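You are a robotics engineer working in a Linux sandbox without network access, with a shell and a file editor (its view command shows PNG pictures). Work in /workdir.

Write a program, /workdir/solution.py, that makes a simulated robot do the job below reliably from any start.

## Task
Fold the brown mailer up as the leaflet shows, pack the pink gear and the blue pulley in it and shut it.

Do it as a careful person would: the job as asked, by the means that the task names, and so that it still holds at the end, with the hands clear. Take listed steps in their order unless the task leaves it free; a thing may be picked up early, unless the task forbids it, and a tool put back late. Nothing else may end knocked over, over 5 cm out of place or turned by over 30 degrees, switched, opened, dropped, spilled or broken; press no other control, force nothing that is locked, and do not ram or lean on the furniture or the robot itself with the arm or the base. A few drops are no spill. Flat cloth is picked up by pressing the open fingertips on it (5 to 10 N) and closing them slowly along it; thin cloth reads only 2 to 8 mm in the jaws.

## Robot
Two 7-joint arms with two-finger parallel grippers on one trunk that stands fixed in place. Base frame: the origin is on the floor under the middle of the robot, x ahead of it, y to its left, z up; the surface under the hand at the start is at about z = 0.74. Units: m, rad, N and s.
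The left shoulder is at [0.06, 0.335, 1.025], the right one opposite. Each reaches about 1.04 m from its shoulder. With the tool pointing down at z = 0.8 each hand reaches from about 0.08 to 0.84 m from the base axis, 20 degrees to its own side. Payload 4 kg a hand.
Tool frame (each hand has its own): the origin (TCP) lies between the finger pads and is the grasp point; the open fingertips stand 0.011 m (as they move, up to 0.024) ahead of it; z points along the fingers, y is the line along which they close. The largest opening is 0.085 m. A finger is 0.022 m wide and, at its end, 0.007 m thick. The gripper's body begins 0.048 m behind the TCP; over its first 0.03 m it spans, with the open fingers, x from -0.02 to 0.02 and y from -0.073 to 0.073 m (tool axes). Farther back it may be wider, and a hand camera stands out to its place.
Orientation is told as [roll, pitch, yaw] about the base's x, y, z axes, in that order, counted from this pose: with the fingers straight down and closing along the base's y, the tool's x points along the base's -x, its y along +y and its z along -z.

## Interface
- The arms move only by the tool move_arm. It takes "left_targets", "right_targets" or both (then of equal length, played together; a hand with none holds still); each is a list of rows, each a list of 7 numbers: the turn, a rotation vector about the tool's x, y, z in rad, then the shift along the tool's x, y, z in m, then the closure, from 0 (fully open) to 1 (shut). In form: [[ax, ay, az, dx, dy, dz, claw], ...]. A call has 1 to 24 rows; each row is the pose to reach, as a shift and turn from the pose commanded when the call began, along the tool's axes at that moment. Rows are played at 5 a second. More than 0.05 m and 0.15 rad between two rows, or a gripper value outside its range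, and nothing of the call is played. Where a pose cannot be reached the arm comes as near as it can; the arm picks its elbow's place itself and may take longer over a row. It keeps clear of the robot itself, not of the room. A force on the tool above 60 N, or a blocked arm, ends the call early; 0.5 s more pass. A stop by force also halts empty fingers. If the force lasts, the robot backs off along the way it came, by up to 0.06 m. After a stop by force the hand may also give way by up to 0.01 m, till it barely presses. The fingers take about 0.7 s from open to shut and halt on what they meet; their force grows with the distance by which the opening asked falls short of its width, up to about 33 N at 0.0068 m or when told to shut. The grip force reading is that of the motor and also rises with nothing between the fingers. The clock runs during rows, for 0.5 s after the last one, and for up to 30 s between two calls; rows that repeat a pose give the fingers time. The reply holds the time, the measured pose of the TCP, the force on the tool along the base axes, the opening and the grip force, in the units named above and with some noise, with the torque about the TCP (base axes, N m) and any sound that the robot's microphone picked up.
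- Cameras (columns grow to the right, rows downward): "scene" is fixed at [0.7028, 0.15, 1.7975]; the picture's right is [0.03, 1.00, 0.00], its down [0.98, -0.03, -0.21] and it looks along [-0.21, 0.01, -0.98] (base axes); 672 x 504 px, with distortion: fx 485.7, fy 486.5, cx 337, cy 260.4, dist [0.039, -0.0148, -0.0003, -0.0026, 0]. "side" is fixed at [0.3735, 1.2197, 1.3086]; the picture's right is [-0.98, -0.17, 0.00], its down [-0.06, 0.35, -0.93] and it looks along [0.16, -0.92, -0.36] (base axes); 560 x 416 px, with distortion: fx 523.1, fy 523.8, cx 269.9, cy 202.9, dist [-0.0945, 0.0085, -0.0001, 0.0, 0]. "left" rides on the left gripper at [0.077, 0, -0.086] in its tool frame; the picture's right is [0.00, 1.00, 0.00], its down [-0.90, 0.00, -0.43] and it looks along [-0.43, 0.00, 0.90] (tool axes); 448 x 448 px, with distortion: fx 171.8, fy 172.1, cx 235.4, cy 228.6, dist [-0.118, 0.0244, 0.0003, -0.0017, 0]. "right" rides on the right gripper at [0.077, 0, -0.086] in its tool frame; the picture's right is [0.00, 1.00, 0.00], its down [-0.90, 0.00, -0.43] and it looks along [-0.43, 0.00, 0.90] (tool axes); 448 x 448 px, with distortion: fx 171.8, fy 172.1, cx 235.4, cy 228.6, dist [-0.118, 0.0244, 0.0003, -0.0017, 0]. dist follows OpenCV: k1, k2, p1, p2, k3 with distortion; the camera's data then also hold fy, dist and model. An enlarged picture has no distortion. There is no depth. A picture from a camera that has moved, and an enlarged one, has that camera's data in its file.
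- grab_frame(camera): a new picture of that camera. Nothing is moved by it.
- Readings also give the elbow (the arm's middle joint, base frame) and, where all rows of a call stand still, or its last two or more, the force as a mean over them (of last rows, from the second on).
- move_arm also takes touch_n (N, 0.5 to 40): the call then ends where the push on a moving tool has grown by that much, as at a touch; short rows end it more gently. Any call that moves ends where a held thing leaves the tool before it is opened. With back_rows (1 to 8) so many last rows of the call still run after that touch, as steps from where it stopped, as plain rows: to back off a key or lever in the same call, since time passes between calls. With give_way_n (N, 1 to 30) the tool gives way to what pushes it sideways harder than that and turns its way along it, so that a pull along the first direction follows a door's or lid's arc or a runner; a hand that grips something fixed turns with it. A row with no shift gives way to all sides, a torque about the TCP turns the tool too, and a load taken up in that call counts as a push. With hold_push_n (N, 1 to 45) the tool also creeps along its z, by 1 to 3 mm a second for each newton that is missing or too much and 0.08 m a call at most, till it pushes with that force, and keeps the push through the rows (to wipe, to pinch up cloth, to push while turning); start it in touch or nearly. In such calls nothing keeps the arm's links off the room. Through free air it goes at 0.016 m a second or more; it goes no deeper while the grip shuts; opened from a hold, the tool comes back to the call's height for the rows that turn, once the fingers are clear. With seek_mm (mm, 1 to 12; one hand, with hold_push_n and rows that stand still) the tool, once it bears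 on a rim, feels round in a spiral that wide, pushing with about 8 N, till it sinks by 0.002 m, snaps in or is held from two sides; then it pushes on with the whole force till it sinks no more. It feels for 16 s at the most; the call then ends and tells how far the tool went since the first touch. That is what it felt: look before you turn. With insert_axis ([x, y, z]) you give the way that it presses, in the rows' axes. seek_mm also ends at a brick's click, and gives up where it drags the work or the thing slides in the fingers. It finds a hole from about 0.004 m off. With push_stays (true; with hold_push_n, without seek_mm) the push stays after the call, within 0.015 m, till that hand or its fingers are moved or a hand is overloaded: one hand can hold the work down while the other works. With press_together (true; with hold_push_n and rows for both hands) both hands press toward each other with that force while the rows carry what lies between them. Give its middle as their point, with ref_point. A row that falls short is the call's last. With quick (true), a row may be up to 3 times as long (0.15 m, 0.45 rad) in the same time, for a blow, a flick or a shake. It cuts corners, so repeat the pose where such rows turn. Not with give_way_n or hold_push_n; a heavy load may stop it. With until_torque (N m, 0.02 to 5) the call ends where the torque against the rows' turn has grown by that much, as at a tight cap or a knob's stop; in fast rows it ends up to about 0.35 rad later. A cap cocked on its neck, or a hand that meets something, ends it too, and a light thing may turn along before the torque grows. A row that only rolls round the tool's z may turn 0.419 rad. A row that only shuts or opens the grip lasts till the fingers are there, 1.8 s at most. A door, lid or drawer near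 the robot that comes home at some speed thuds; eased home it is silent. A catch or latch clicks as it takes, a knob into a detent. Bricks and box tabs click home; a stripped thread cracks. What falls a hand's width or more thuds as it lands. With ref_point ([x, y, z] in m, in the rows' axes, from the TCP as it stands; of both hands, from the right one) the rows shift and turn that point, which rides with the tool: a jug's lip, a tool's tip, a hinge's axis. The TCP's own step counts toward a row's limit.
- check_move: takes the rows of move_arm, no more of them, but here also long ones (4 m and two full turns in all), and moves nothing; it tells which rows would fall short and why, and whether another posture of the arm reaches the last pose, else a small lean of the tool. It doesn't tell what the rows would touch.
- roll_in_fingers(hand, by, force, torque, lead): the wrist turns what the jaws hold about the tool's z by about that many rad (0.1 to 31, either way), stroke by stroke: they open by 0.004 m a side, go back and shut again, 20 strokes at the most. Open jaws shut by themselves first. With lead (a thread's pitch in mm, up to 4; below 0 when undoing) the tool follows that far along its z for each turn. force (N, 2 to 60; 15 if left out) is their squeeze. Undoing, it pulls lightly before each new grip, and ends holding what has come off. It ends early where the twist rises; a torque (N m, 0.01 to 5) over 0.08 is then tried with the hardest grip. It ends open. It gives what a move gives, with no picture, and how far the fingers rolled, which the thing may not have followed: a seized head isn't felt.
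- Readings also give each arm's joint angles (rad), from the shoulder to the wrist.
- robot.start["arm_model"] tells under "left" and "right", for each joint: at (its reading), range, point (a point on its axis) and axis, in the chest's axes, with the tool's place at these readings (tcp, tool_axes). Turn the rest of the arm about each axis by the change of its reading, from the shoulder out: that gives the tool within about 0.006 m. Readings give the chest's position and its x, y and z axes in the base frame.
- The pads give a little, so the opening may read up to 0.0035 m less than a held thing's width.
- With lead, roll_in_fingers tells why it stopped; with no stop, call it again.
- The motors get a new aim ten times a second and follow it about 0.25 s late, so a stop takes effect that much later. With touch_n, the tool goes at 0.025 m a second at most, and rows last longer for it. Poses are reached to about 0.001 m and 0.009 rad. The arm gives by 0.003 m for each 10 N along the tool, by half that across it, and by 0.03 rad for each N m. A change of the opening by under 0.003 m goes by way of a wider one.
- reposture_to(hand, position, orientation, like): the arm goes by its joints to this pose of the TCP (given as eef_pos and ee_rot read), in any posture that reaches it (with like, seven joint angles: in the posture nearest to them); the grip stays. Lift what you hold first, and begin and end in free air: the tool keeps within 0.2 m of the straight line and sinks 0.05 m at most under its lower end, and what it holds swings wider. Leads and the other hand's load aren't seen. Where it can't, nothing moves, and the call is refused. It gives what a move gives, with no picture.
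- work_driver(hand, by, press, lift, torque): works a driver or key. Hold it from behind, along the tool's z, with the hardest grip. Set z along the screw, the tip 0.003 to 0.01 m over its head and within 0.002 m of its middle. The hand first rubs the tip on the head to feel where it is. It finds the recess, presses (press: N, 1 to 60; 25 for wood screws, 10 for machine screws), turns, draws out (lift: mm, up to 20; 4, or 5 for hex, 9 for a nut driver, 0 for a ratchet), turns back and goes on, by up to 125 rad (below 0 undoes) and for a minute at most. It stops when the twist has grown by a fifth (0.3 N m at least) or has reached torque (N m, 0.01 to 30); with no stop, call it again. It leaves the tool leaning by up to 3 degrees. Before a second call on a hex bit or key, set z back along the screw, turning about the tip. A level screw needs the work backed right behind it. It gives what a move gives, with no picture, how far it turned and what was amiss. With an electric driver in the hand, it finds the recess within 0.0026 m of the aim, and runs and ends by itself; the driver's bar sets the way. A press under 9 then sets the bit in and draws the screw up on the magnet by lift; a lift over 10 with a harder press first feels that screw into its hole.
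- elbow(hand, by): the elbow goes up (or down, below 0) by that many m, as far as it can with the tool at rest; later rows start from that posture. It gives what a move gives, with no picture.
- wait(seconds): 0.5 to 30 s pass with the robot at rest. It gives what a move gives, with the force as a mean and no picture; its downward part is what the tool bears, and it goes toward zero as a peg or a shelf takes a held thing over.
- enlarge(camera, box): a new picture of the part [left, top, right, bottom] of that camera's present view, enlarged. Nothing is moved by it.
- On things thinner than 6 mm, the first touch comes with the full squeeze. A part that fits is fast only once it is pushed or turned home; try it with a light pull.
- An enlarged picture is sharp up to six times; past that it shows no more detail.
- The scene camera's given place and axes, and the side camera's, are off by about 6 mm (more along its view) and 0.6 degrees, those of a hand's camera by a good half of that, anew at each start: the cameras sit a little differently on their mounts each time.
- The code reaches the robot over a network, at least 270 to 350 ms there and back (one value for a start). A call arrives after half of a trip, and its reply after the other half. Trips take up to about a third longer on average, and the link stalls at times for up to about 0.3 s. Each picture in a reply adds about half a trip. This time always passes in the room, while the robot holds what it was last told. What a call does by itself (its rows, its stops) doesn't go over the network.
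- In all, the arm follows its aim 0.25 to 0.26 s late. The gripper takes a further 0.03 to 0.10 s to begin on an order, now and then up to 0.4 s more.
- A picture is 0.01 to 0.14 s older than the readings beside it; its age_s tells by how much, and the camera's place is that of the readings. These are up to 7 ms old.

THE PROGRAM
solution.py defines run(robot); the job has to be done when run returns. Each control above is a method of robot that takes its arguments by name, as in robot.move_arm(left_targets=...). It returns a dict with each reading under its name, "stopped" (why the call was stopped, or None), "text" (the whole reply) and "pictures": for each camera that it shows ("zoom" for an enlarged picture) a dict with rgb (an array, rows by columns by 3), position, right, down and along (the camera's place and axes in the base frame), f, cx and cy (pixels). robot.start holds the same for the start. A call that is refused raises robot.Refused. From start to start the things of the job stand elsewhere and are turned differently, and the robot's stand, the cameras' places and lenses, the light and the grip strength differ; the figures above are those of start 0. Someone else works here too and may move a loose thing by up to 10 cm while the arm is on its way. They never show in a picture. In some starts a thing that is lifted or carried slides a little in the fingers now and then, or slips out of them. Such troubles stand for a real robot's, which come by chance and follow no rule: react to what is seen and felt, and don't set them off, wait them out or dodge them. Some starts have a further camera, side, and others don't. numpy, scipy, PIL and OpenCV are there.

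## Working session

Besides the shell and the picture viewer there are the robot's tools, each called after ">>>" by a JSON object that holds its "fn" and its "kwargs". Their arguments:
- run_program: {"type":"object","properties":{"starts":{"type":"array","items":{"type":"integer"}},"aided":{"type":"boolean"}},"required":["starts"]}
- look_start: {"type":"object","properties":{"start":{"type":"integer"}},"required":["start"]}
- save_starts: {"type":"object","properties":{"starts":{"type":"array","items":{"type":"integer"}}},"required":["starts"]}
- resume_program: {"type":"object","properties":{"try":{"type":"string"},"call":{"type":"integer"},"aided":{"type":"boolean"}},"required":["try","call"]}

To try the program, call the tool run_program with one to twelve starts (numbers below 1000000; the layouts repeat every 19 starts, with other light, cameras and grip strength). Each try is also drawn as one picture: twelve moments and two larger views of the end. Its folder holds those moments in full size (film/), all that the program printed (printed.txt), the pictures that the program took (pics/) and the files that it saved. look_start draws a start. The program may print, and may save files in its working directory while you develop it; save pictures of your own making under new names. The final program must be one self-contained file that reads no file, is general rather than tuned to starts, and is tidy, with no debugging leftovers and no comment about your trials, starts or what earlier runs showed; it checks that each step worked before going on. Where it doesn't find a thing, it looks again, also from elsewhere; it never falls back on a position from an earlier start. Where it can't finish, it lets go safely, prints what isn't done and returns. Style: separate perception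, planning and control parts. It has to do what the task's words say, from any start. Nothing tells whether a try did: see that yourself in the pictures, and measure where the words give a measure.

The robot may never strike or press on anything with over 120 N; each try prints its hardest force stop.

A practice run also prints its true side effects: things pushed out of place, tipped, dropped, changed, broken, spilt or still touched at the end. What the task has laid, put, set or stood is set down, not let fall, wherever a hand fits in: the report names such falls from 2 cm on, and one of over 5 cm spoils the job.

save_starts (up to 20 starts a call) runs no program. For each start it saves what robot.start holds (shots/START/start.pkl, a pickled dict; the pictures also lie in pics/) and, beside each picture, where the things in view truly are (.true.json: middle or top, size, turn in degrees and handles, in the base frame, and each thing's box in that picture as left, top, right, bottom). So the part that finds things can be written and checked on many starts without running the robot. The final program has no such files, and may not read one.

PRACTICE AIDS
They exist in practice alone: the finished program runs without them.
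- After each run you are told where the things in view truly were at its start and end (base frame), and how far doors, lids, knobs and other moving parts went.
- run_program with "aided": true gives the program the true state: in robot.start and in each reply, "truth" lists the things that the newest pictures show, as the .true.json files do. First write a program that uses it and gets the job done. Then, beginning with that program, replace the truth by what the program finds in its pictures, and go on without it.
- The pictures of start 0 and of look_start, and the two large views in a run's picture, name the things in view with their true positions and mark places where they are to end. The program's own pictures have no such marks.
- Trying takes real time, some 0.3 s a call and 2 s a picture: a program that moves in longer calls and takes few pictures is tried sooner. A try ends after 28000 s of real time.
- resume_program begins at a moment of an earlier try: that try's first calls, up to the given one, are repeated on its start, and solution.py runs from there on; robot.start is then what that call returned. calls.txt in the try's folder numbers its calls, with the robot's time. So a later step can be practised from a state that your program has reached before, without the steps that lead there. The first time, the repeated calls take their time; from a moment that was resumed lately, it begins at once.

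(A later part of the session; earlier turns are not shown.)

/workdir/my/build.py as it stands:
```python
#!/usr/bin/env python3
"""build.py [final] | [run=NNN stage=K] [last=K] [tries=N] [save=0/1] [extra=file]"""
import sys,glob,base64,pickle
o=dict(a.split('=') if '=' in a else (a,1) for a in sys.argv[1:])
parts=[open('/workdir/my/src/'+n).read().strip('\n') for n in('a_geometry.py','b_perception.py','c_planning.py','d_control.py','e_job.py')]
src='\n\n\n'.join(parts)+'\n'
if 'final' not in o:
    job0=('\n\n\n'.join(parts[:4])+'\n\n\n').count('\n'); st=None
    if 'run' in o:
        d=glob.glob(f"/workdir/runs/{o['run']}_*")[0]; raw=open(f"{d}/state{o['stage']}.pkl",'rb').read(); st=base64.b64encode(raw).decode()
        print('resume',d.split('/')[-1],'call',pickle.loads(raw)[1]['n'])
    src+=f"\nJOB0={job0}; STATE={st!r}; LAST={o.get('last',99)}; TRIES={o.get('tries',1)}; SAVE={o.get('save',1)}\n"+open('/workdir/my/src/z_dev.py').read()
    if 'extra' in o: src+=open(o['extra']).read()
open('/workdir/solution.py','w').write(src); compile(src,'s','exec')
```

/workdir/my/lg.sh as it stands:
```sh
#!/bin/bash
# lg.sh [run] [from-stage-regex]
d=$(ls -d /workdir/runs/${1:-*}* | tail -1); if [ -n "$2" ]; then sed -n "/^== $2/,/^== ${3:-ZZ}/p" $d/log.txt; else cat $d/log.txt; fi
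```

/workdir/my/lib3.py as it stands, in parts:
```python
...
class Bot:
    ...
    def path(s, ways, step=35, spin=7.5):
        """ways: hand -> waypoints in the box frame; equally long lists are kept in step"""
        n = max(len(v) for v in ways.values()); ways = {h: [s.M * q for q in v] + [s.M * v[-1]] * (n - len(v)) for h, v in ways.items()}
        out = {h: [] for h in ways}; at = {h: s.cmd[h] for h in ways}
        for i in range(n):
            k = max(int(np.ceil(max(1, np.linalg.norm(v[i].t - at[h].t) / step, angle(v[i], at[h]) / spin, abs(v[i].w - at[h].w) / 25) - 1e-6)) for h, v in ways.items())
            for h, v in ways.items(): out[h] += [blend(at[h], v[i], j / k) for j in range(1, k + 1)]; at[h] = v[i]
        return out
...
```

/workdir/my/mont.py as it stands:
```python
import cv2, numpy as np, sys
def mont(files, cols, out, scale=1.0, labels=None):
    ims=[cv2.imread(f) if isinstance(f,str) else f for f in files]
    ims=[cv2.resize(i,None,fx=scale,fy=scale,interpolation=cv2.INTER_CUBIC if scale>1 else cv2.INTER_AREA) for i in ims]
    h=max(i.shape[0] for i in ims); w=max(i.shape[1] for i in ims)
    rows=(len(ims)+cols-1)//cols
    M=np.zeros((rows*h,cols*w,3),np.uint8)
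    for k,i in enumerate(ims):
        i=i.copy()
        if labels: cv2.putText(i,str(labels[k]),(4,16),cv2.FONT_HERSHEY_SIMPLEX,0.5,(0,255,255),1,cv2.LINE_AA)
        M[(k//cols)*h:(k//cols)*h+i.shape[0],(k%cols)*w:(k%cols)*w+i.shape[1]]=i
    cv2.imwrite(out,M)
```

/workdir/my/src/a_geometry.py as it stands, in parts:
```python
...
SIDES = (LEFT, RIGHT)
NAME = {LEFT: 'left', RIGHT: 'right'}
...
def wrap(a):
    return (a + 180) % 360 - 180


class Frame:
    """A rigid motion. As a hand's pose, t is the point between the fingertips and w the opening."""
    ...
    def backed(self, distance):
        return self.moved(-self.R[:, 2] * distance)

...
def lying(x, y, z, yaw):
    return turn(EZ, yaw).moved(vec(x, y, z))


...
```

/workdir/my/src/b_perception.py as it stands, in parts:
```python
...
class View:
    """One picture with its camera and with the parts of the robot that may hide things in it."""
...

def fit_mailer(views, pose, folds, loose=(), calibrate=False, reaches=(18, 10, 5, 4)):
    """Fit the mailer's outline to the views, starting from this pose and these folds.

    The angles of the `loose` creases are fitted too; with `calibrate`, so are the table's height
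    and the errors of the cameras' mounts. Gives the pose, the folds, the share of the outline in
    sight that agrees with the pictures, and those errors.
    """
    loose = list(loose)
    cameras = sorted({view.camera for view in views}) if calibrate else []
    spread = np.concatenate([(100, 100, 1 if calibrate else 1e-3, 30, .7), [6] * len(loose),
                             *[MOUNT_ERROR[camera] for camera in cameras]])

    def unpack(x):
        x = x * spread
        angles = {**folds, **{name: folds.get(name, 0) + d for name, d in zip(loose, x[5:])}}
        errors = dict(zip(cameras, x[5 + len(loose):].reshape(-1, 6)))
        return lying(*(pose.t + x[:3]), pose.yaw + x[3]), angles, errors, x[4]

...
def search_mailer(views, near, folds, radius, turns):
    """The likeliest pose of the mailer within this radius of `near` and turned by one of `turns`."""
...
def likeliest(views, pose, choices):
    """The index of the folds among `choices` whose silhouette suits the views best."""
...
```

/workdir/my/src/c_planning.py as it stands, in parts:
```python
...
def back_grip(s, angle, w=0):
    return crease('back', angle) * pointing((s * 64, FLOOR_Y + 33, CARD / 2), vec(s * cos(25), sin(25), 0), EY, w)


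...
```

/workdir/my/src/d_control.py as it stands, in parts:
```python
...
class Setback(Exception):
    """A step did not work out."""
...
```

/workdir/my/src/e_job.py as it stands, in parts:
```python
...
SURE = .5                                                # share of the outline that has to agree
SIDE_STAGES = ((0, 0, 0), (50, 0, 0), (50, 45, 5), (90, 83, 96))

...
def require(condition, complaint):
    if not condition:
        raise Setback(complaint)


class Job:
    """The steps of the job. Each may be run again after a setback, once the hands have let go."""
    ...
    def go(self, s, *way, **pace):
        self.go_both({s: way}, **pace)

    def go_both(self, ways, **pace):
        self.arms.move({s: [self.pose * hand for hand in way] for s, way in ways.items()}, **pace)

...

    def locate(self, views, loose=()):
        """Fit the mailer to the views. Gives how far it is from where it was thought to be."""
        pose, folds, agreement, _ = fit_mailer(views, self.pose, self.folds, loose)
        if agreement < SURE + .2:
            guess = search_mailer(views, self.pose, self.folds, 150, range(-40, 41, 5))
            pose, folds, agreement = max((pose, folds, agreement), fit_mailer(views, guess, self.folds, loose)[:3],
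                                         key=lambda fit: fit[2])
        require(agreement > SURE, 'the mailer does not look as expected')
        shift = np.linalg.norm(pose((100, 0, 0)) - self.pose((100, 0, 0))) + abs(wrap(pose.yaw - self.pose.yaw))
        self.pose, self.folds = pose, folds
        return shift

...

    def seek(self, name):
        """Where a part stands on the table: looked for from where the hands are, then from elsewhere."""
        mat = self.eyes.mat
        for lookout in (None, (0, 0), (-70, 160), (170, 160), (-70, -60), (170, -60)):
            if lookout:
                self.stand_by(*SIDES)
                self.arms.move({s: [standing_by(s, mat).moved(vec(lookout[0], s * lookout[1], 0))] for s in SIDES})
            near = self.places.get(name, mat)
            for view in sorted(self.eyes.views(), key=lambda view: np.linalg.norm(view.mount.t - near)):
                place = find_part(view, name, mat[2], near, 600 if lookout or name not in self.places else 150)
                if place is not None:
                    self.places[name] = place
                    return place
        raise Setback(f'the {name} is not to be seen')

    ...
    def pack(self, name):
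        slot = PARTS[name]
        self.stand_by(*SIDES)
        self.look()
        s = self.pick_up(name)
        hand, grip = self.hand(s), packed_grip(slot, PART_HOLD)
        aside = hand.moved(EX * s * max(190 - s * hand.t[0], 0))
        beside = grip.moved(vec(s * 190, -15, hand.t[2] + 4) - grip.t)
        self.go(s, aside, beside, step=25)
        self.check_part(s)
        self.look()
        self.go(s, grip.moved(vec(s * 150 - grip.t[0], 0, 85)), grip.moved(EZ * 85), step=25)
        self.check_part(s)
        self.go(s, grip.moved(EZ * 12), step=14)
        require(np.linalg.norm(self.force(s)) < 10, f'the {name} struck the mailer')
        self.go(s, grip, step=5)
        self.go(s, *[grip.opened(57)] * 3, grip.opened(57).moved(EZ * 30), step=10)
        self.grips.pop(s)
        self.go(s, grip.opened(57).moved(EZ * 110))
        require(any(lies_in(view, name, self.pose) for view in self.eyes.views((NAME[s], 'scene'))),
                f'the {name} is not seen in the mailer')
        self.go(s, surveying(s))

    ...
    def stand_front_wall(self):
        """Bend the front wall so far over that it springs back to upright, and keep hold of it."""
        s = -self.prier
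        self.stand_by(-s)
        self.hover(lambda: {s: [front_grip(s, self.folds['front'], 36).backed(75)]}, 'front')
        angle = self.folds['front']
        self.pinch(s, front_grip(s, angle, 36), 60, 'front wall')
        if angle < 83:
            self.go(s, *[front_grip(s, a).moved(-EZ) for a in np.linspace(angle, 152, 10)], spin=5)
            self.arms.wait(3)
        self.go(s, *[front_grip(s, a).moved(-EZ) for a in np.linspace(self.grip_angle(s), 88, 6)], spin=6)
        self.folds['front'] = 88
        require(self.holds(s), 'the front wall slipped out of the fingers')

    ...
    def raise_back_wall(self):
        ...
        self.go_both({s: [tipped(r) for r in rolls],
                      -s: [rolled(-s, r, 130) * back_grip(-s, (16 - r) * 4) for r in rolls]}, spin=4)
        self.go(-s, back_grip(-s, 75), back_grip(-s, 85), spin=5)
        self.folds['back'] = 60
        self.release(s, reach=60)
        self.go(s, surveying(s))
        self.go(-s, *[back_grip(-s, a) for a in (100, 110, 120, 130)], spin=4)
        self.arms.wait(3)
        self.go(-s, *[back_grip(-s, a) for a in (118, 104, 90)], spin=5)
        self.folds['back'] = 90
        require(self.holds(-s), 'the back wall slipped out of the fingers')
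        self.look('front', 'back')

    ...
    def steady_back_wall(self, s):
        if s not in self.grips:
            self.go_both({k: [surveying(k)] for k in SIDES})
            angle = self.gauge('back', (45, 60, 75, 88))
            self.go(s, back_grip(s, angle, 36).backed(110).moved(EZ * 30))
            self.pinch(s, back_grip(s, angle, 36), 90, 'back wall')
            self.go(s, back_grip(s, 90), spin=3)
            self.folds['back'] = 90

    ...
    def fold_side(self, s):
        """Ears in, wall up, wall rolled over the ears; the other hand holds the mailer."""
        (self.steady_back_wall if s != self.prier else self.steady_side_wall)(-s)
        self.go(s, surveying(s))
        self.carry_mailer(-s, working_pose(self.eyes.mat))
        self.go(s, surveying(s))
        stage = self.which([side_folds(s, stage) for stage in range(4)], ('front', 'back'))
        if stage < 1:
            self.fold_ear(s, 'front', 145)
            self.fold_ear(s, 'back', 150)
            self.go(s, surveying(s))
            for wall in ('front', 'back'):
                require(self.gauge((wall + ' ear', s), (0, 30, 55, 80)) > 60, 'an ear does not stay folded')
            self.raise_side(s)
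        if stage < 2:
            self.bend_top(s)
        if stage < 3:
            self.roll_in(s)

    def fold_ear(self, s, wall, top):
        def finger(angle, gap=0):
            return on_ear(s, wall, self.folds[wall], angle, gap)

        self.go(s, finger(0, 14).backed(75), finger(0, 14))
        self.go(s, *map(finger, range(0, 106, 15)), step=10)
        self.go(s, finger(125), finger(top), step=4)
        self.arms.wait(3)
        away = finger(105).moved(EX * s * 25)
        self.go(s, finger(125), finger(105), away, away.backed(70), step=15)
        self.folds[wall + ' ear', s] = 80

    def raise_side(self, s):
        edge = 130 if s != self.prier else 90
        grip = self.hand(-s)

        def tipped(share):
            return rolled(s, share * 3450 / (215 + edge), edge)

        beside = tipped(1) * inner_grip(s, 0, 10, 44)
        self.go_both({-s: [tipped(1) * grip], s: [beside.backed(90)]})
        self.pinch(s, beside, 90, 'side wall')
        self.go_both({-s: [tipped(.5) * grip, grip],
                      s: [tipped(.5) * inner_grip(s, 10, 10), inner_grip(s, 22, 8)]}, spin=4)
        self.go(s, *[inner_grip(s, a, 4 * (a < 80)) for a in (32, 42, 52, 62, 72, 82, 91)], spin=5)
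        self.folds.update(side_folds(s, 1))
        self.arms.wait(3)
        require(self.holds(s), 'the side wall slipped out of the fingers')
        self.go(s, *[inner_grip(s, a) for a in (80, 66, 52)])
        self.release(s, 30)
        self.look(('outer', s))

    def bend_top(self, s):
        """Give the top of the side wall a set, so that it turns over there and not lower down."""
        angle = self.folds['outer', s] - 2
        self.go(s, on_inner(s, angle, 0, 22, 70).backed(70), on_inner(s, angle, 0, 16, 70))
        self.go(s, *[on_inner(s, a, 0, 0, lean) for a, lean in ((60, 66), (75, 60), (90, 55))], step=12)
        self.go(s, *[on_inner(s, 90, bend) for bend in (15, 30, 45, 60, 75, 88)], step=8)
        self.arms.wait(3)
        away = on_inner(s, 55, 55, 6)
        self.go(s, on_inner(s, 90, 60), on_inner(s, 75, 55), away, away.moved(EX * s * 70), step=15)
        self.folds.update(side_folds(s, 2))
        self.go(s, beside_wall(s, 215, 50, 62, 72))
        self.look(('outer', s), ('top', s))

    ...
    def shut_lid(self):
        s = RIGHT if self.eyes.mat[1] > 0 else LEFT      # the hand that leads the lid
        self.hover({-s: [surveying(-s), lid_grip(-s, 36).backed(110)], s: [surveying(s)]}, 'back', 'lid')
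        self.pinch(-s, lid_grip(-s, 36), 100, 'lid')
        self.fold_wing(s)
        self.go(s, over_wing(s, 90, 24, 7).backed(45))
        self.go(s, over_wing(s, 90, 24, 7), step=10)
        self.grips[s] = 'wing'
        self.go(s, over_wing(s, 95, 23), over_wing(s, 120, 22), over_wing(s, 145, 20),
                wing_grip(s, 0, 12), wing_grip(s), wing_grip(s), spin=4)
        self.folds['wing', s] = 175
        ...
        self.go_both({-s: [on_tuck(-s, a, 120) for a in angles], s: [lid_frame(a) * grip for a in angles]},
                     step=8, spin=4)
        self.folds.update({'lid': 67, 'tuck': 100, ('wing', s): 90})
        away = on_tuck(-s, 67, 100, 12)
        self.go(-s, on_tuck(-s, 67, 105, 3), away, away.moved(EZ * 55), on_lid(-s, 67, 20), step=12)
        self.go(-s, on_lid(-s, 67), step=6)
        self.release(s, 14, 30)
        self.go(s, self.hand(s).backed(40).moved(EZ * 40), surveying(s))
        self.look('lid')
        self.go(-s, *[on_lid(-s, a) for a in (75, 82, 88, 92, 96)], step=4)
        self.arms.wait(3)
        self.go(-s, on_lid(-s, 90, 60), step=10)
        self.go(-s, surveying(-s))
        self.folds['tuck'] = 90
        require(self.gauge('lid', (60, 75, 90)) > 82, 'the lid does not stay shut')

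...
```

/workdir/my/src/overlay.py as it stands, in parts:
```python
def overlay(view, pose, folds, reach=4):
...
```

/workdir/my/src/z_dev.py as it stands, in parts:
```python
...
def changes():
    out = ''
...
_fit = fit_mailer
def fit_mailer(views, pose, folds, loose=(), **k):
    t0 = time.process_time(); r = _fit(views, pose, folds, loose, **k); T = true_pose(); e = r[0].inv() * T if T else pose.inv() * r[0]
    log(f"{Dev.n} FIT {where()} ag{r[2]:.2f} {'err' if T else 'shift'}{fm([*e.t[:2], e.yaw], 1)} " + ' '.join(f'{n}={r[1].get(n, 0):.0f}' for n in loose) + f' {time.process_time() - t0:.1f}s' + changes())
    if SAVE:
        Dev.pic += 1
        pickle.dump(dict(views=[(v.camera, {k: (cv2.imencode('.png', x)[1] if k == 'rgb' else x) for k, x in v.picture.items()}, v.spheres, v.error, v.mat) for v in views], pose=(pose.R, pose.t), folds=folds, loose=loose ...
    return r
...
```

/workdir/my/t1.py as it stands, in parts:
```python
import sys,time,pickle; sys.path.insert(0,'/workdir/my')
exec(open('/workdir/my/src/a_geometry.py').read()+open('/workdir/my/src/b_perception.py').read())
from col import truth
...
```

>>> {"fn": "resume_program", "kwargs": {"try": "052_start2", "call": 61, "aided": true}}

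```text
start 2: the program ran to its end; ended at 244 s after 88 calls; force stops 0; side effects: none; picture: runs/053_start2/film.png
truly, at the start (base frame, m): brown mailer middle [0.406, 0.007, 0.741], turned -94.0 degrees; pink gear middle [0.58, 0.185, 0.748], turned -122.0 degrees; brown mailer inside top [0.41, 0.006, 0.743], turned -94.0 degrees; blue pulley middle [0.69, -0.21, 0.748], turned 51.0 degrees; brown mailer right inner wall middle [0.393, -0.179, 0.741], turned to -0.0 degrees (shut 90.0, open 0.0); brown mailer right wall top middle [0.395, -0.146, 0.741], turned to -0.0 degrees (shut 90.0, open 0.0); brown mailer right back ear middle [0.479, -0.106, 0.741], turned to 0.0 degrees (shut 90.0, open 0.0); brown mailer right outer wall middle [0.398, -0.112, 0.741], turned to -0.0 degrees (shut 90.0, open 0.0); brown mailer right lid wing middle [0.561, -0.104, 0.741], turned to 0.0 degrees (shut 90.0, open 0.0); refill coil middle [0.53, -0.455, 0.761], turned -90.0 degrees; brown mailer left inner wall middle [0.419, 0.192, 0.741], turned to -0.0 degrees (shut 90.0, open 0.0); brown mailer left wall top middle [0.417, 0.159, 0.741], turned to -0.0 degrees (shut 90.0, open 0.0); brown mailer left back ear middle [0.494, 0.108, 0.741], turned to 0.0 degrees (shut 90.0, open 0.0); humidity meter middle [0.38, -0.44, 0.748], turned -90.0 degrees; heat sink middle [0.48, 0.335, 0.746], turned -93.0 degrees; brown mailer left outer wall middle [0.414, 0.125, 0.741], turned to -0.0 degrees (shut 90.0, open 0.0)
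truly, at the end (base frame, m): brown mailer middle [0.473, -0.038, 0.741], turned -89.0 degrees; pink gear middle [0.652, 0.219, 0.748], turned -121.0 degrees; brown mailer inside top [0.477, -0.038, 0.743], turned -89.0 degrees; blue pulley middle [0.69, -0.21, 0.748], turned 51.0 degrees; heat sink middle [0.42, 0.335, 0.746], turned -85.0 degrees; cooling fan middle [0.345, 0.365, 0.75], turned -100.0 degrees; heat sink middle [0.48, 0.335, 0.746], turned -93.0 degrees; humidity meter middle [0.38, -0.44, 0.748], turned -90.0 degrees; heat sink middle [0.42, 0.395, 0.746], turned -98.0 degrees; heat sink middle [0.48, 0.395, 0.746], turned -76.0 degrees; refill coil middle [0.53, -0.455, 0.761], turned -90.0 degrees; brown mailer right inner wall middle [0.475, -0.224, 0.743], turned to 1.1 degrees (shut 90.0, open 0.0); desiccant pod middle [0.37, -0.53, 0.768], turned -90.0 degrees; wireless module middle [0.545, 0.395, 0.746], turned -83.0 degrees; brown mailer right lid wing middle [0.563, -0.137, 0.846], turned to 1.3 degrees (shut 90.0, open 0.0); brown mailer right wall top middle [0.474, -0.191, 0.742], turned to 1.0 degrees (shut 90.0, open 0.0)
truly, parts that move: brown mailer right inner wall turns from 90 (shut) to 0 (open) degrees: -0 at the start, -0.1 to 3.3 on the way, 1.1 at the end; brown mailer right wall top turns from 90 (shut) to 0 (open) degrees: -0 at the start, -0.2 to 3.9 on the way, 1 at the end; brown mailer right back ear turns from 90 (shut) to 0 (open) degrees: 0 at the start, 0 to 145 on the way, 82.8 at the end; brown mailer right outer wall turns from 90 (shut) to 0 (open) degrees: -0 at the start, -0 to 7.8 on the way, 0 at the end; brown mailer right lid wing turns from 90 (shut) to 0 (open) degrees: 0 at the start, 0 to 1.4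 on the way, 1.3 at the end; brown mailer left inner wall turns from 90 (shut) to 0 (open) degrees: -0 at the start, -0 to 0.2 on the way, 0.2 at the end; brown mailer left wall top turns from 90 (shut) to 0 (open) degrees: -0 at the start, -0.2 to 0.2 on the way, 0.1 at the end; brown mailer left back ear turns from 90 (shut) to 0 (open) degrees: 0 at the start, -0.3 to 0.9 on the way, 0.1 at the end
Setback while trying to fold the first side: an ear does not stay folded.
FAILED fold the first side
```

```bash
cd /workdir && my/lg.sh | cut -c1-200
```

```text
== 2 lift the front wall call 61 t=68 first=-1 pose [452 6 740 -149] mat[504 -36 740]
66 lift_fron:271>hover:117 l[-27 -146 109] r[-33 8 95] m[3 -1 0]
69 FIT hover:118>locate:89 ag0.94 err[1.6 0.2 0.1]  0.3s
72 FIT lift_fron:272>calibrate:150 ag1.00 err[1.2 -0.8 0.1]  0.7s
73 lift_fron:276 l[-27 -133 8] r[-33 7 20]
74 lift_fron:277 r[-32 7 7]F[3 3 23]
75 lift_fron:277 r[-32 7 7]F[0 4 27]
76 lift_fron:278>feel_mat:293 l[-27 -132 0]F[1 -2 6] rF[0 3 27]
77 lift_fron:280>pry:301 l[-27 -132 0]F[0 -1 3] rF[0 3 27]
78 lift_fron:280>pry:304 l[-27 -124 0]F[-2 -14 7] rF[0 3 27]
79 lift_fron:280>pry:312 l[-27 -117 28]F[0 -15 3] rF[1 3 27] fw=27
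80 lift_fron:281 l[-27 -131 5] rF[1 4 28] fw=8
81 lift_fron:283>pry:301 l[-27 -131 0] rF[0 5 27]
82 lift_fron:283>pry:304 l[-27 -123 0]F[0 -11 6] rF[0 4 26]
83 lift_fron:283>pry:312 l[-26 -99 27]F[1 -5 0]j56=-0.1,-0.06 rF[1 4 27] fw=46
84 lift_fron:284 l[-27 -42 33]F[0 -4 1]j56=-0.1,-0.21 rF[1 5 28] fw=118
86 lift_fron:286 l[-26 -91 28]j56=-0.0,-0.29 rF[1 5 28] fw=64
87 lift_fron:287 l[-27 -138 103]j56=0.0,-0.02 r[-33 8 95]
90 FIT which:107>locate:89 ag1.00 err[1.3 -0.4 -0.2] front=64 0.2s
== 3 stand the front and back walls up call 90 t=113 first=-1 pose [450 5 740 -149] mat[504 -36 740]
91 stand_fro:319>stand_by:82 l[-115 -288 250]w60.3
92 stand_fro:320>hover:117 r[45 -98 97]w35.8
95 FIT hover:118>locate:89 ag0.87 err[2.1 -0.7 0.2] front=64 0.2s
96 stand_fro:322>pinch:46 r[44 -92 82]w35.6
97 stand_fro:322>pinch:47 r[45 -65 29]w35.6
98 stand_fro:322>pinch:50 r[45 -65 29]w2.6
99 raise_bac:340>stand_fro:324 r[44 -26 23]F[2 -3 15]w4.9 m[3 0 0] tilt2 bw=2 fw=145 lfe=-11 rfe=-11
101 raise_bac:340>stand_fro:326 r[45 -52 33]F[1 0 4]w2.9 m[3 1 0] bw=-0 fw=88 lfe=-14 rfe=-14
102 raise_bac:342 r[102 31 33]F[0 -1 6]w2.9 m[36 22 59]
103 raise_bac:344 l[-200 -25 150] rF[-1 -1 4] m[3 0 0]
106 FIT raise_bac:345>locate:89 ag0.86 err[-0.5 -1.4 -0.2]  0.2s
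108 raise_bac:353 l[-154 132 123]w40.0 r[53 -56 55]w2.9 m[5 0 0] tilt16 fw=83 rbe=2 riw=3 row=8 rwt=4
109 raise_bac:354>pinch:46 l[-115 113 71]w40.0 m[5 0 0] tilt16
110 raise_bac:354>pinch:47 l[-57 85 55]w40.0 m[5 0 0] tilt16
111 raise_bac:354>pinch:50 l[-57 85 55]w2.9 m[5 0 0] tilt16
112 raise_bac:355 l[-64 66 32]F[-2 1 3]w3.4 r[42 -54 33]F[3 0 3]w2.9 bw=63 fw=88 row=1 rwt=1
113 raise_bac:357 l[-64 54 36]F[-2 1 5]w2.8 rF[4 0 7] bw=85
114 raise_bac:359>release:58 lF[1 1 4] r[41 -54 31]w31.9 fw=86
115 raise_bac:359>release:60 r[41 -57 92]w31.9
116 raise_bac:360 lF[-2 1 4] r[200 -24 150] riw=1
117 raise_bac:361 l[-63 30 28]F[1 0 4]w2.9j56=0.7,-0.25 bw=130
119 raise_bac:363 l[-63 52 36]F[2 0 5]w2.9 bw=90
122 FIT raise_bac:366>locate:89 ag0.82 err[-0.6 -0.4 -0.4] front=85 back=90 0.2s
== 4 fold the first side call 122 t=189 first=-1 pose [434 -35 740 -90] mat[504 -36 740]
123 fold_side:390 lF[1 -1 6] r[200 -24 150]
124 fold_side:391>carry_mai:65 l[-63 89 36]F[-1 -3 6]w3.3 m[1 37 0]
125 fold_side:392 lF[-1 -2 6] r[198 -24 150] m[-1 -4 0]
128 FIT which:107>locate:89 ag0.85 err[-0.8 -0.3 -0.1] front=87 back=89 0.5s
129 fold_side:395>fold_ear:410 lF[-1 -1 5] r[118 -79 27]
130 fold_side:395>fold_ear:411 lF[0 0 6] r[84 -10 26] m[-1 3 0] rfe=99
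131 fold_side:395>fold_ear:412 lF[1 0 6] r[64 -21 25] fw=83 rfe=138
133 fold_side:395>fold_ear:415 lF[0 -1 5] r[161 -10 71] rfe=78
134 fold_side:396>fold_ear:410 lF[0 0 7] r[118 79 30]
135 fold_side:396>fold_ear:411 lF[-1 0 6] r[83 10 24] rbe=100
136 fold_side:396>fold_ear:412 lF[-1 1 6] r[62 25 25] m[-1 3 0] rbe=145
138 fold_side:396>fold_ear:415 lF[-1 0 6] r[161 11 70] m[-1 3 0] rbe=83
139 fold_side:397 lF[-1 0 5] r[199 -24 150] m[-1 3 0]
142 FIT which:107>locate:89 ag0.66 err[-0.2 2.7 -1.2] ('front ear', 1)=79 0.2s
142 FIT which:107>locate:92 ag0.66 err[-0.2 2.6 -1.2] ('front ear', 1)=79 0.2s
145 FIT which:107>locate:89 ag0.66 err[-0.2 2.7 -1.2] ('back ear', 1)=54 0.2s
145 FIT which:107>locate:92 ag0.66 err[-0.2 2.7 -1.2] ('back ear', 1)=54 0.2s
!! SETBACK an ear does not stay folded
146 let_go:73>release:58 l[-64 56 35]w31.7 bw=71
147 let_go:73>release:60 l[-117 57 60]w31.7
148 withdraw:543>let_go:75 r[229 -28 202]
149 let_go:76>stand_by:82 l[-349 -64 251]w60.1 r[311 -77 251]w59.7 m[3 2 0]
== FAILED fold the first side
```

```bash
cd /workdir && cat > my/fitlib.py <<'E'
import sys,glob,pickle,time; sys.path.insert(0,'/workdir/my')
exec(''.join(open('/workdir/my/src/'+n).read()+'\n' for n in('a_geometry.py','b_perception.py','c_planning.py','overlay.py')))
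from mont import mont
np.set_printoptions(precision=1,suppress=True,linewidth=200)
TN={'front':'front wall','back':'back wall','lid':'lid','tuck':'tuck flap'}
for s in SIDES:
    for k,v in {'front ear':'front ear','back ear':'back ear','wing':'lid wing','outer':'outer wall','top':'wall top','inner':'inner wall'}.items(): TN[k,s]=NAME[s]+' '+v
def load(run,n):
    f=n if isinstance(n,str) else glob.glob(f'/workdir/runs/{run}_*/fit{n:03d}.pkl')[0]; D=pickle.load(open(f,'rb'))
    D['V']=[View(c,{**p,'rgb':cv2.imdecode(p['rgb'],1)},sp,e,m) for c,p,sp,e,m in D['views']]; D['P']=Frame(*D['pose']); T=D['truth']
    if 'brown mailer' in T:
        m=T['brown mailer']; D['TP']=lying(m['centre'][0]*1000,m['centre'][1]*1000,740,m['yaw']); D['TF']={k:T['brown mailer '+v]['now'] for k,v in TN.items() if 'brown mailer '+v in T}
    return D
if __name__=='__main__':
    ims=[]
    for n in sys.argv[2:]:
        D=load(sys.argv[1],int(n)); p,f,ag,_=fit_mailer(D['V'],D['P'],D['folds'],D['loose']); print(n,D['where'],round(ag,2),{k:round(v) for k,v in f.items()},'true',{k:round(v) for k,v in D.get('TF',{}).items() if abs(v)>2})
        ims+=[overlay(v,p,f) for v in D['V']]
    mont(ims,3,'/workdir/my/m1.png',1)
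E
python3 my/fitlib.py 053 145
```

```text
145 which:107>locate:92 0.66 {'front': 87, 'back': 89, ('outer', 1): 0, ('top', 1): 0, ('inner', 1): 0, ('front ear', 1): 79, ('back ear', 1): 54} true {'front': 82, 'back': 90, ('front ear', -1): -14, ('front ear', 1): 78, ('back ear', 1): 83}
```

View /workdir/my/m1.png

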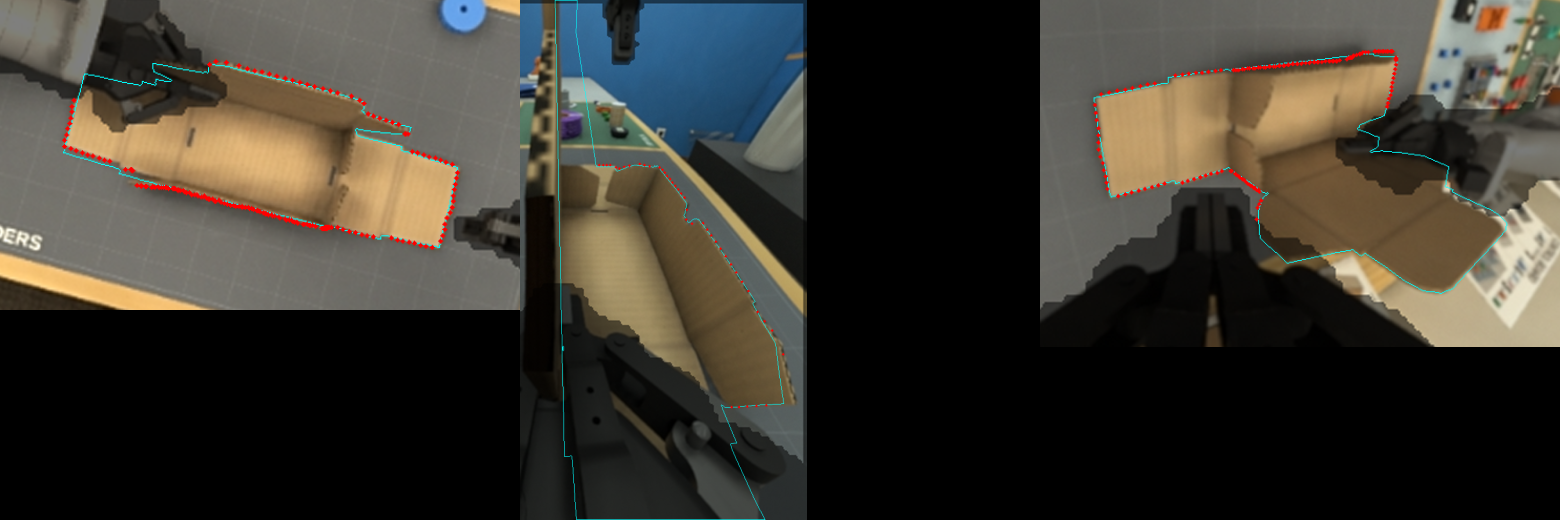

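```bash
cd /workdir && python3 - <<'E'
p=open('my/src/e_job.py').read()
a=p.index('    def locate('); b=p.index("    def seek(")
p=p[:a]+'''    def locate(self, views):
        """Fit the mailer to the views. Gives how far it is from where it was thought to be."""
        fit = fit_mailer(views, self.pose, self.folds)
        if fit[2] < SURE + .2:
            guess = search_mailer(views, self.pose, self.folds, 150, range(-40, 41, 5))
            fit = max(fit, fit_mailer(views, guess, self.folds), key=lambda fit: fit[2])
        pose, folds, agreement, _ = fit
        require(agreement > SURE, 'the mailer does not look as expected')
        shift = np.linalg.norm(pose.t - self.pose.t) + 2 * abs(wrap(pose.yaw - self.pose.yaw))
        self.pose, self.folds = pose, folds
        return shift

    def look(self):
        return self.locate(self.eyes.views())

    def which(self, choices):
        """Look which of these states of some creases is so, and take it over."""
        views = self.eyes.views()
        choice = likeliest(views, self.pose, [{**self.folds, **folds} for folds in choices])
        self.folds.update(choices[choice])
        self.locate(views)
        return choice

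    def gauge(self, name, angles):
        self.which([{name: angle} for angle in angles])
        return self.folds[name]

    def hover(self, ways):
        """Bring the hands near the mailer, and follow it if it has been moved meanwhile."""
        for moves in range(4):
            self.go_both(ways() if callable(ways) else ways)
            if self.look() < 12:
                return moves
        raise Setback('the mailer does not stay in place')

'''+p[b:]
p=p.replace(".backed(75)]}, 'front')",".backed(75)]})").replace("self.look('front', 'back')","self.look()").replace(", ('front', 'back'))",")")
p=p.replace("self.look(('outer', s))","self.look()").replace("self.look(('outer', s), ('top', s))","self.look()").replace("]}, 'back', 'lid')","]})").replace("self.look('lid')","self.look()")
p=p.replace('''            for wall in ('front', 'back'):
                require(self.gauge((wall + ' ear', s), (0, 30, 55, 80)) > 60, 'an ear does not stay folded')
''','''            ears = [{('front ear', s): a, ('back ear', s): b} for a in (80, 0) for b in (80, 0)]
            require(self.which(ears) == 0, 'an ear does not stay folded')
''')
p=p.replace("np.linspace(angle, 152, 10)], spin=5)\n","np.linspace(angle, 157, 10)], spin=5)\n            self.folds.update({('front ear', k): -15 for k in SIDES})\n")
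p=p.replace('''        self.go(s, finger(0, 14).backed(75), finger(0, 14))
        self.go(s, *map(finger, range(0, 106, 15)), step=10)''','''        near = finger(min(self.folds.get((wall + ' ear', s), 0), 0), 12)
        self.go(s, near.backed(75), near)
        self.go(s, *map(finger, range(0, 106, 15)), step=10)''')
open('my/src/e_job.py','w').write(p)
p=open('my/src/b_perception.py').read()
p=p.replace("def fit_mailer(views, pose, folds, loose=(), calibrate=False,","def fit_mailer(views, pose, folds, calibrate=False,")
p=p.replace('''    The angles of the `loose` creases are fitted too; with `calibrate`, so are the table's height
    and the errors of the cameras' mounts. Gives the pose, the folds, the share of the outline in
    sight that agrees with the pictures, and those errors.
    """
    loose = list(loose)
''','''    The folded creases are fitted too, but for those that a finished side holds fast; with
    `calibrate`, so are the errors of the cameras' mounts. Gives the pose, the folds, the share of
    the outline in sight that agrees with the pictures, and those errors.
    """
    fast = {(part, s) for s in SIDES if folds.get(('inner', s), 0) > 80
            for part in ('outer', 'top', 'inner', 'front ear', 'back ear')}
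    loose = [name for name, angle in folds.items() if angle and name not in fast]
''')
p=p.replace("{name: folds.get(name, 0) + d for name, d in zip(loose, x[5:])}","{name: folds[name] + d for name, d in zip(loose, x[5:])}")
open('my/src/b_perception.py','w').write(p)
p=open('my/src/z_dev.py').read()
p=p.replace("def fit_mailer(views, pose, folds, loose=(), **k):","def fit_mailer(views, pose, folds, **k):").replace("_fit(views, pose, folds, loose, **k);","_fit(views, pose, folds, **k); loose = [n for n in folds if abs(r[1][n] - folds[n]) > .7];")
p=p.replace("f'{n}={r[1].get(n, 0):.0f}'","f'{n if isinstance(n, str) else NAME[n[1]][0] + n[0]}={r[1].get(n, 0):.0f}'").replace(" + f' {time.process_time() - t0:.1f}s' + changes()"," + ' |' + changes()")
open('my/src/z_dev.py','w').write(p)
p=open('my/fitlib.py').read().replace(",D['folds'],D['loose'])",",D['folds'])"); open('my/fitlib.py','w').write(p)
E
cat > my/x1.py <<'E'
_fs = Job.fold_side
def fold_side(self, s):
    if ('front ear', -s) not in self.folds: self.folds.update({('front ear', k): -14 for k in SIDES})
    _fs(self, s)
Job.fold_side = fold_side
E
python3 my/dry.py 2 2>&1 | tail; python3 my/build.py run=053 stage=4 extra=my/x1.py
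```

```text
2 -1 [500. -32.] [52, 91, 164, 254, 358, 390, 420, 518] {'pry:1164': 8, 'pry:1172': 6}
resume 053_start2 call 122
```

>>> {"fn": "resume_program", "kwargs": {"try": "053_start2", "call": 122, "aided": true}}

```text
start 2: the program ran to its end; ended at 312 s after 62 calls; force stops 0; side effects: none; picture: runs/054_start2/film.png
truly, at the start (base frame, m): brown mailer middle [0.406, 0.007, 0.741], turned -94.0 degrees; pink gear middle [0.58, 0.185, 0.748], turned -122.0 degrees; brown mailer inside top [0.41, 0.006, 0.743], turned -94.0 degrees; blue pulley middle [0.69, -0.21, 0.748], turned 51.0 degrees; brown mailer right inner wall middle [0.393, -0.179, 0.741], turned to -0.0 degrees (shut 90.0, open 0.0); brown mailer right wall top middle [0.395, -0.146, 0.741], turned to -0.0 degrees (shut 90.0, open 0.0); brown mailer right back ear middle [0.479, -0.106, 0.741], turned to 0.0 degrees (shut 90.0, open 0.0); brown mailer right outer wall middle [0.398, -0.112, 0.741], turned to -0.0 degrees (shut 90.0, open 0.0); brown mailer right lid wing middle [0.561, -0.104, 0.741], turned to 0.0 degrees (shut 90.0, open 0.0); refill coil middle [0.53, -0.455, 0.761], turned -90.0 degrees; brown mailer left inner wall middle [0.419, 0.192, 0.741], turned to -0.0 degrees (shut 90.0, open 0.0); brown mailer left wall top middle [0.417, 0.159, 0.741], turned to -0.0 degrees (shut 90.0, open 0.0); brown mailer left back ear middle [0.494, 0.108, 0.741], turned to 0.0 degrees (shut 90.0, open 0.0); humidity meter middle [0.38, -0.44, 0.748], turned -90.0 degrees; heat sink middle [0.48, 0.335, 0.746], turned -93.0 degrees; brown mailer left outer wall middle [0.414, 0.125, 0.741], turned to -0.0 degrees (shut 90.0, open 0.0)
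truly, at the end (base frame, m): brown mailer middle [0.475, -0.036, 0.741], turned -90.0 degrees; pink gear middle [0.652, 0.219, 0.748], turned -121.0 degrees; brown mailer inside top [0.479, -0.036, 0.743], turned -90.0 degrees; blue pulley middle [0.69, -0.21, 0.748], turned 51.0 degrees; heat sink middle [0.42, 0.335, 0.746], turned -85.0 degrees; cooling fan middle [0.345, 0.365, 0.75], turned -100.0 degrees; heat sink middle [0.48, 0.335, 0.746], turned -93.0 degrees; heat sink middle [0.42, 0.395, 0.746], turned -98.0 degrees; humidity meter middle [0.38, -0.44, 0.748], turned -90.0 degrees; heat sink middle [0.48, 0.395, 0.746], turned -76.0 degrees; refill coil middle [0.53, -0.455, 0.761], turned -90.0 degrees; brown mailer right lid wing middle [0.504, -0.114, 0.852], turned to 87.3 degrees (shut 90.0, open 0.0); desiccant pod middle [0.37, -0.53, 0.768], turned -90.0 degrees; wireless module middle [0.545, 0.395, 0.746], turned -83.0 degrees; brown mailer right wall top middle [0.476, -0.121, 0.803], turned to 79.8 degrees (shut 90.0, open 0.0); brown mailer left lid wing middle [0.525, 0.064, 0.852], turned to 0.1 degrees (shut 90.0, open 0.0)
truly, parts that move: brown mailer right inner wall turns from 90 (shut) to 0 (open) degrees: -0 at the start, -0.2 to 107.9 on the way, 99.4 at the end; brown mailer right wall top turns from 90 (shut) to 0 (open) degrees: -0 at the start, -0.1 to 80.2 on the way, 79.8 at the end; brown mailer right back ear turns from 90 (shut) to 0 (open) degrees: 0 at the start, 0 to 142.8 on the way, 89.5 at the end; brown mailer right outer wall turns from 90 (shut) to 0 (open) degrees: -0 at the start, -0 to 90.2 on the way, 89.6 at the end; brown mailer right lid wing turns from 90 (shut) to 0 (open) degrees: 0 at the start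, 0 to 134.9 on the way, 87.3 at the end; brown mailer left inner wall turns from 90 (shut) to 0 (open) degrees: -0 at the start, -0 to 1.1 on the way, 1 at the end; brown mailer left wall top turns from 90 (shut) to 0 (open) degrees: -0 at the start, -0 to 5.4 on the way, 1.2 at the end; brown mailer left back ear turns from 90 (shut) to 0 (open) degrees: 0 at the start, -0.6 to 1.4 on the way, -0.2 at the end
Setback while trying to fold the second side: the fingers struck the side wall.
FAILED fold the second side
```

```bash
cd /workdir && my/lg.sh | cut -c1-200 | tail -n +13
```

```text
138 fold_side:397>fold_ear:417 lF[-1 1 6] r[162 10 69] m[0 3 0] rbe=81
139 fold_side:649>fold_side:398 lF[-2 1 5] r[199 -25 149] m[0 3 0]
142 FIT which:107>locate:89 ag0.95 err[0.2 -0.5 -0.1] front=83 rfront ear=81 rback ear=81 |
143 fold_side:401>raise_sid:428 l[-71 51 47]F[1 1 4]w2.7 r[244 1 86]w44.1j7=2.95 tilt9 low=3 lwt=5
144 raise_sid:429>pinch:46 r[244 0 86]w44.1j7=2.95 tilt9
145 raise_sid:429>pinch:47 r[161 0 56]w44.1 tilt9
146 raise_sid:429>pinch:50 lF[0 0 4] r[160 1 55]w2.6 tilt9 riw=4 rwt=4
147 fold_side:401>raise_sid:430 l[-65 51 37]F[0 0 5]w2.7 r[159 1 32]w2.6 low=1 lwt=1 row=22
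148 fold_side:401>raise_sid:432 lF[-5 2 4] r[89 1 79]F[5 -1 1]w2.6 m[-4 -1 0] l=-10 rbe=89 rfe=88 riw=2 rlw=77 row=86
150 fold_side:401>raise_sid:436 lF[-2 0 4] r[136 1 63]w2.8 l=-1 rbe=86 rfe=80 rlw=41 row=52 rwt=0
151 raise_sid:437>release:58 r[136 0 62]w29.9 row=46
152 raise_sid:437>release:60 lF[1 1 4] r[186 1 125]w29.9 fw=80
155 FIT raise_sid:438>locate:89 ag0.94 err[-0.4 0.6 -0.6] back=89 lfront ear=-10 router=46 |
156 fold_side:403>bend_top:443 r[178 -9 51]j7=2.98
157 fold_side:403>bend_top:444 lF[-1 0 4] r[95 -13 97]F[3 1 -1] rbe=89 rfe=88 rlw=76 row=86 rwt=2
158 fold_side:403>bend_top:445 lF[-2 3 4] r[43 -11 72]F[1 0 2] m[-2 1 -2] riw=26 rlw=135 row=90 rwt=64
160 fold_side:403>bend_top:448 lF[0 2 4] r[193 -13 86] riw=22 rlw=86 rwt=69
161 fold_side:403>bend_top:450 lF[-1 1 6] r[198 -11 82]w72.4
164 FIT bend_top:451>locate:89 ag0.90 err[1.1 -0.6 -0.7] front=81 lfront ear=-11 rfront ear=80 router=86 rtop=40 rinner=4 rback ear=79 |
165 fold_side:405>roll_in:456 lF[0 1 6] r[154 -9 52]w72.4 riw=18
166 fold_side:405>roll_in:457 lF[1 0 5] r[87 -10 62]w72.4
167 fold_side:405>roll_in:458 lF[-1 1 4] r[70 -7 41]F[-1 -1 2]w45.0 riw=37 rlw=99 rwt=79
168 fold_side:405>roll_in:459 lF[0 2 4] r[86 -6 27]w10.8 fw=83 riw=108 rlw=113 rwt=70
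  note: heard: click
169 fold_side:405>roll_in:460 lF[1 2 3] r[87 -5 24]F[3 -4 16]w9.6 riw=100 rlw=115 rwt=80
170 fold_side:405>roll_in:461 lF[0 1 5] r[86 -6 20]w19.9 rlw=118
171 fold_side:405>roll_in:462 lF[2 1 5] r[199 -25 149] rlw=87
174 FIT which:107>locate:89 ag0.88 err[-0.1 -1.4 -0.5] front=83 back=90 lfront ear=-13 |
== 5 fold the second side call 174 t=293 first=-1 pose [476 -35 740 -90] mat[504 -36 740]
175 steady_si:382>hover:117 lF[1 2 5] r[86 -16 108]w33.8
178 FIT hover:118>locate:89 ag0.84 err[0.9 -2.0 -0.5] front=82 |
179 steady_si:383>pinch:46 lF[1 2 4] r[85 -13 89]w33.8
180 steady_si:383>pinch:47 lF[2 2 4] r[84 -5 37]F[0 -3 13]w33.8
!! SETBACK the fingers struck the side wall
181 let_go:73>release:58 l[-64 50 34]w31.9 rF[-1 -1 12] tilt4
182 let_go:73>release:60 l[-119 50 60]w31.9 rF[0 -1 10] tilt4
183 withdraw:545>let_go:75 r[86 -12 90]w33.8 l=1
184 let_go:76>stand_by:82 l[-347 -75 250]w60.1 r[312 -79 251]w60.0
== FAILED fold the second side
```

```bash
cd /workdir && python3 - <<'E'
p=open('my/src/e_job.py').read()
p=p.replace("for a in (118, 104, 90)], spin=5)\n        self.folds['back'] = 90","for a in (118, 102, BACK_HELD)], spin=5)\n        self.folds['back'] = BACK_HELD")
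p=p.replace("back_grip(s, 90), spin=3)\n            self.folds['back'] = 90","back_grip(s, BACK_HELD), spin=3)\n            self.folds['back'] = BACK_HELD")
p=p.replace("SIDE_STAGES =","BACK_HELD = 86                                           # keeps the lid's wings off a rising side\nSIDE_STAGES =",1)
open('my/src/e_job.py','w').write(p)
E
python3 my/build.py run=053 stage=3
```

```text
resume 053_start2 call 90
```

>>> {"fn": "resume_program", "kwargs": {"try": "053_start2", "call": 90, "aided": true}}

```text
start 2: the program ran to its end; ended at 308 s after 89 calls; force stops 0; side effects: none; picture: runs/055_start2/film.png
truly, at the start (base frame, m): brown mailer middle [0.406, 0.007, 0.741], turned -94.0 degrees; pink gear middle [0.58, 0.185, 0.748], turned -122.0 degrees; brown mailer inside top [0.41, 0.006, 0.743], turned -94.0 degrees; blue pulley middle [0.69, -0.21, 0.748], turned 51.0 degrees; brown mailer right inner wall middle [0.393, -0.179, 0.741], turned to -0.0 degrees (shut 90.0, open 0.0); brown mailer right wall top middle [0.395, -0.146, 0.741], turned to -0.0 degrees (shut 90.0, open 0.0); brown mailer right back ear middle [0.479, -0.106, 0.741], turned to 0.0 degrees (shut 90.0, open 0.0); brown mailer right outer wall middle [0.398, -0.112, 0.741], turned to -0.0 degrees (shut 90.0, open 0.0); brown mailer right lid wing middle [0.561, -0.104, 0.741], turned to 0.0 degrees (shut 90.0, open 0.0); refill coil middle [0.53, -0.455, 0.761], turned -90.0 degrees; brown mailer left inner wall middle [0.419, 0.192, 0.741], turned to -0.0 degrees (shut 90.0, open 0.0); brown mailer left wall top middle [0.417, 0.159, 0.741], turned to -0.0 degrees (shut 90.0, open 0.0); brown mailer left back ear middle [0.494, 0.108, 0.741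], turned to 0.0 degrees (shut 90.0, open 0.0); humidity meter middle [0.38, -0.44, 0.748], turned -90.0 degrees; heat sink middle [0.48, 0.335, 0.746], turned -93.0 degrees; brown mailer left outer wall middle [0.414, 0.125, 0.741], turned to -0.0 degrees (shut 90.0, open 0.0)
truly, at the end (base frame, m): brown mailer middle [0.474, -0.039, 0.742], turned -91.0 degrees; pink gear middle [0.652, 0.219, 0.748], turned -121.0 degrees; brown mailer inside top [0.478, -0.039, 0.743], turned -91.0 degrees; blue pulley middle [0.69, -0.21, 0.748], turned 51.0 degrees; heat sink middle [0.42, 0.335, 0.746], turned -85.0 degrees; cooling fan middle [0.345, 0.365, 0.75], turned -100.0 degrees; heat sink middle [0.48, 0.335, 0.746], turned -93.0 degrees; heat sink middle [0.42, 0.395, 0.746], turned -98.0 degrees; humidity meter middle [0.38, -0.44, 0.748], turned -90.0 degrees; heat sink middle [0.48, 0.395, 0.746], turned -76.0 degrees; brown mailer right wall top middle [0.472, -0.166, 0.792], turned to 40.6 degrees (shut 90.0, open 0.0); brown mailer right inner wall middle [0.472, -0.14, 0.809], turned to 60.9 degrees (shut 90.0, open 0.0); refill coil middle [0.53, -0.455, 0.761], turned -90.0 degrees; desiccant pod middle [0.37, -0.53, 0.768], turned -90.0 degrees; wireless module middle [0.545, 0.395, 0.746], turned -83.0 degrees; brown mailer right lid wing middle [0.561, -0.14, 0.846], turned to 1.2 degrees (shut 90.0, open 0.0)
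truly, parts that move: brown mailer right inner wall turns from 90 (shut) to 0 (open) degrees: -0 at the start, -0.5 to 112 on the way, 60.9 at the end; brown mailer right wall top turns from 90 (shut) to 0 (open) degrees: -0 at the start, -0.3 to 72.6 on the way, 40.6 at the end; brown mailer right back ear turns from 90 (shut) to 0 (open) degrees: 0 at the start, 0 to 147.1 on the way, 89.4 at the end; brown mailer right outer wall turns from 90 (shut) to 0 (open) degrees: -0 at the start, -0 to 90.3 on the way, 51 at the end; brown mailer right lid wing turns from 90 (shut) to 0 (open) degrees: 0 at the start, 0 to 1.4 on the way, 1.2 at the end; brown mailer left inner wall turns from 90 (shut) to 0 (open) degrees: -0 at the start, -0 to 1.1 on the way, 1 at the end; brown mailer left wall top turns from 90 (shut) to 0 (open) degrees: -0 at the start, -0 to 5.7 on the way, 1.1 at the end; brown mailer left back ear turns from 90 (shut) to 0 (open) degrees: 0 at the start, -0.3 to 0.8 on the way, 0.2 at the end
Setback while trying to fold the first side: the side wall has not caught.
FAILED fold the first side
```

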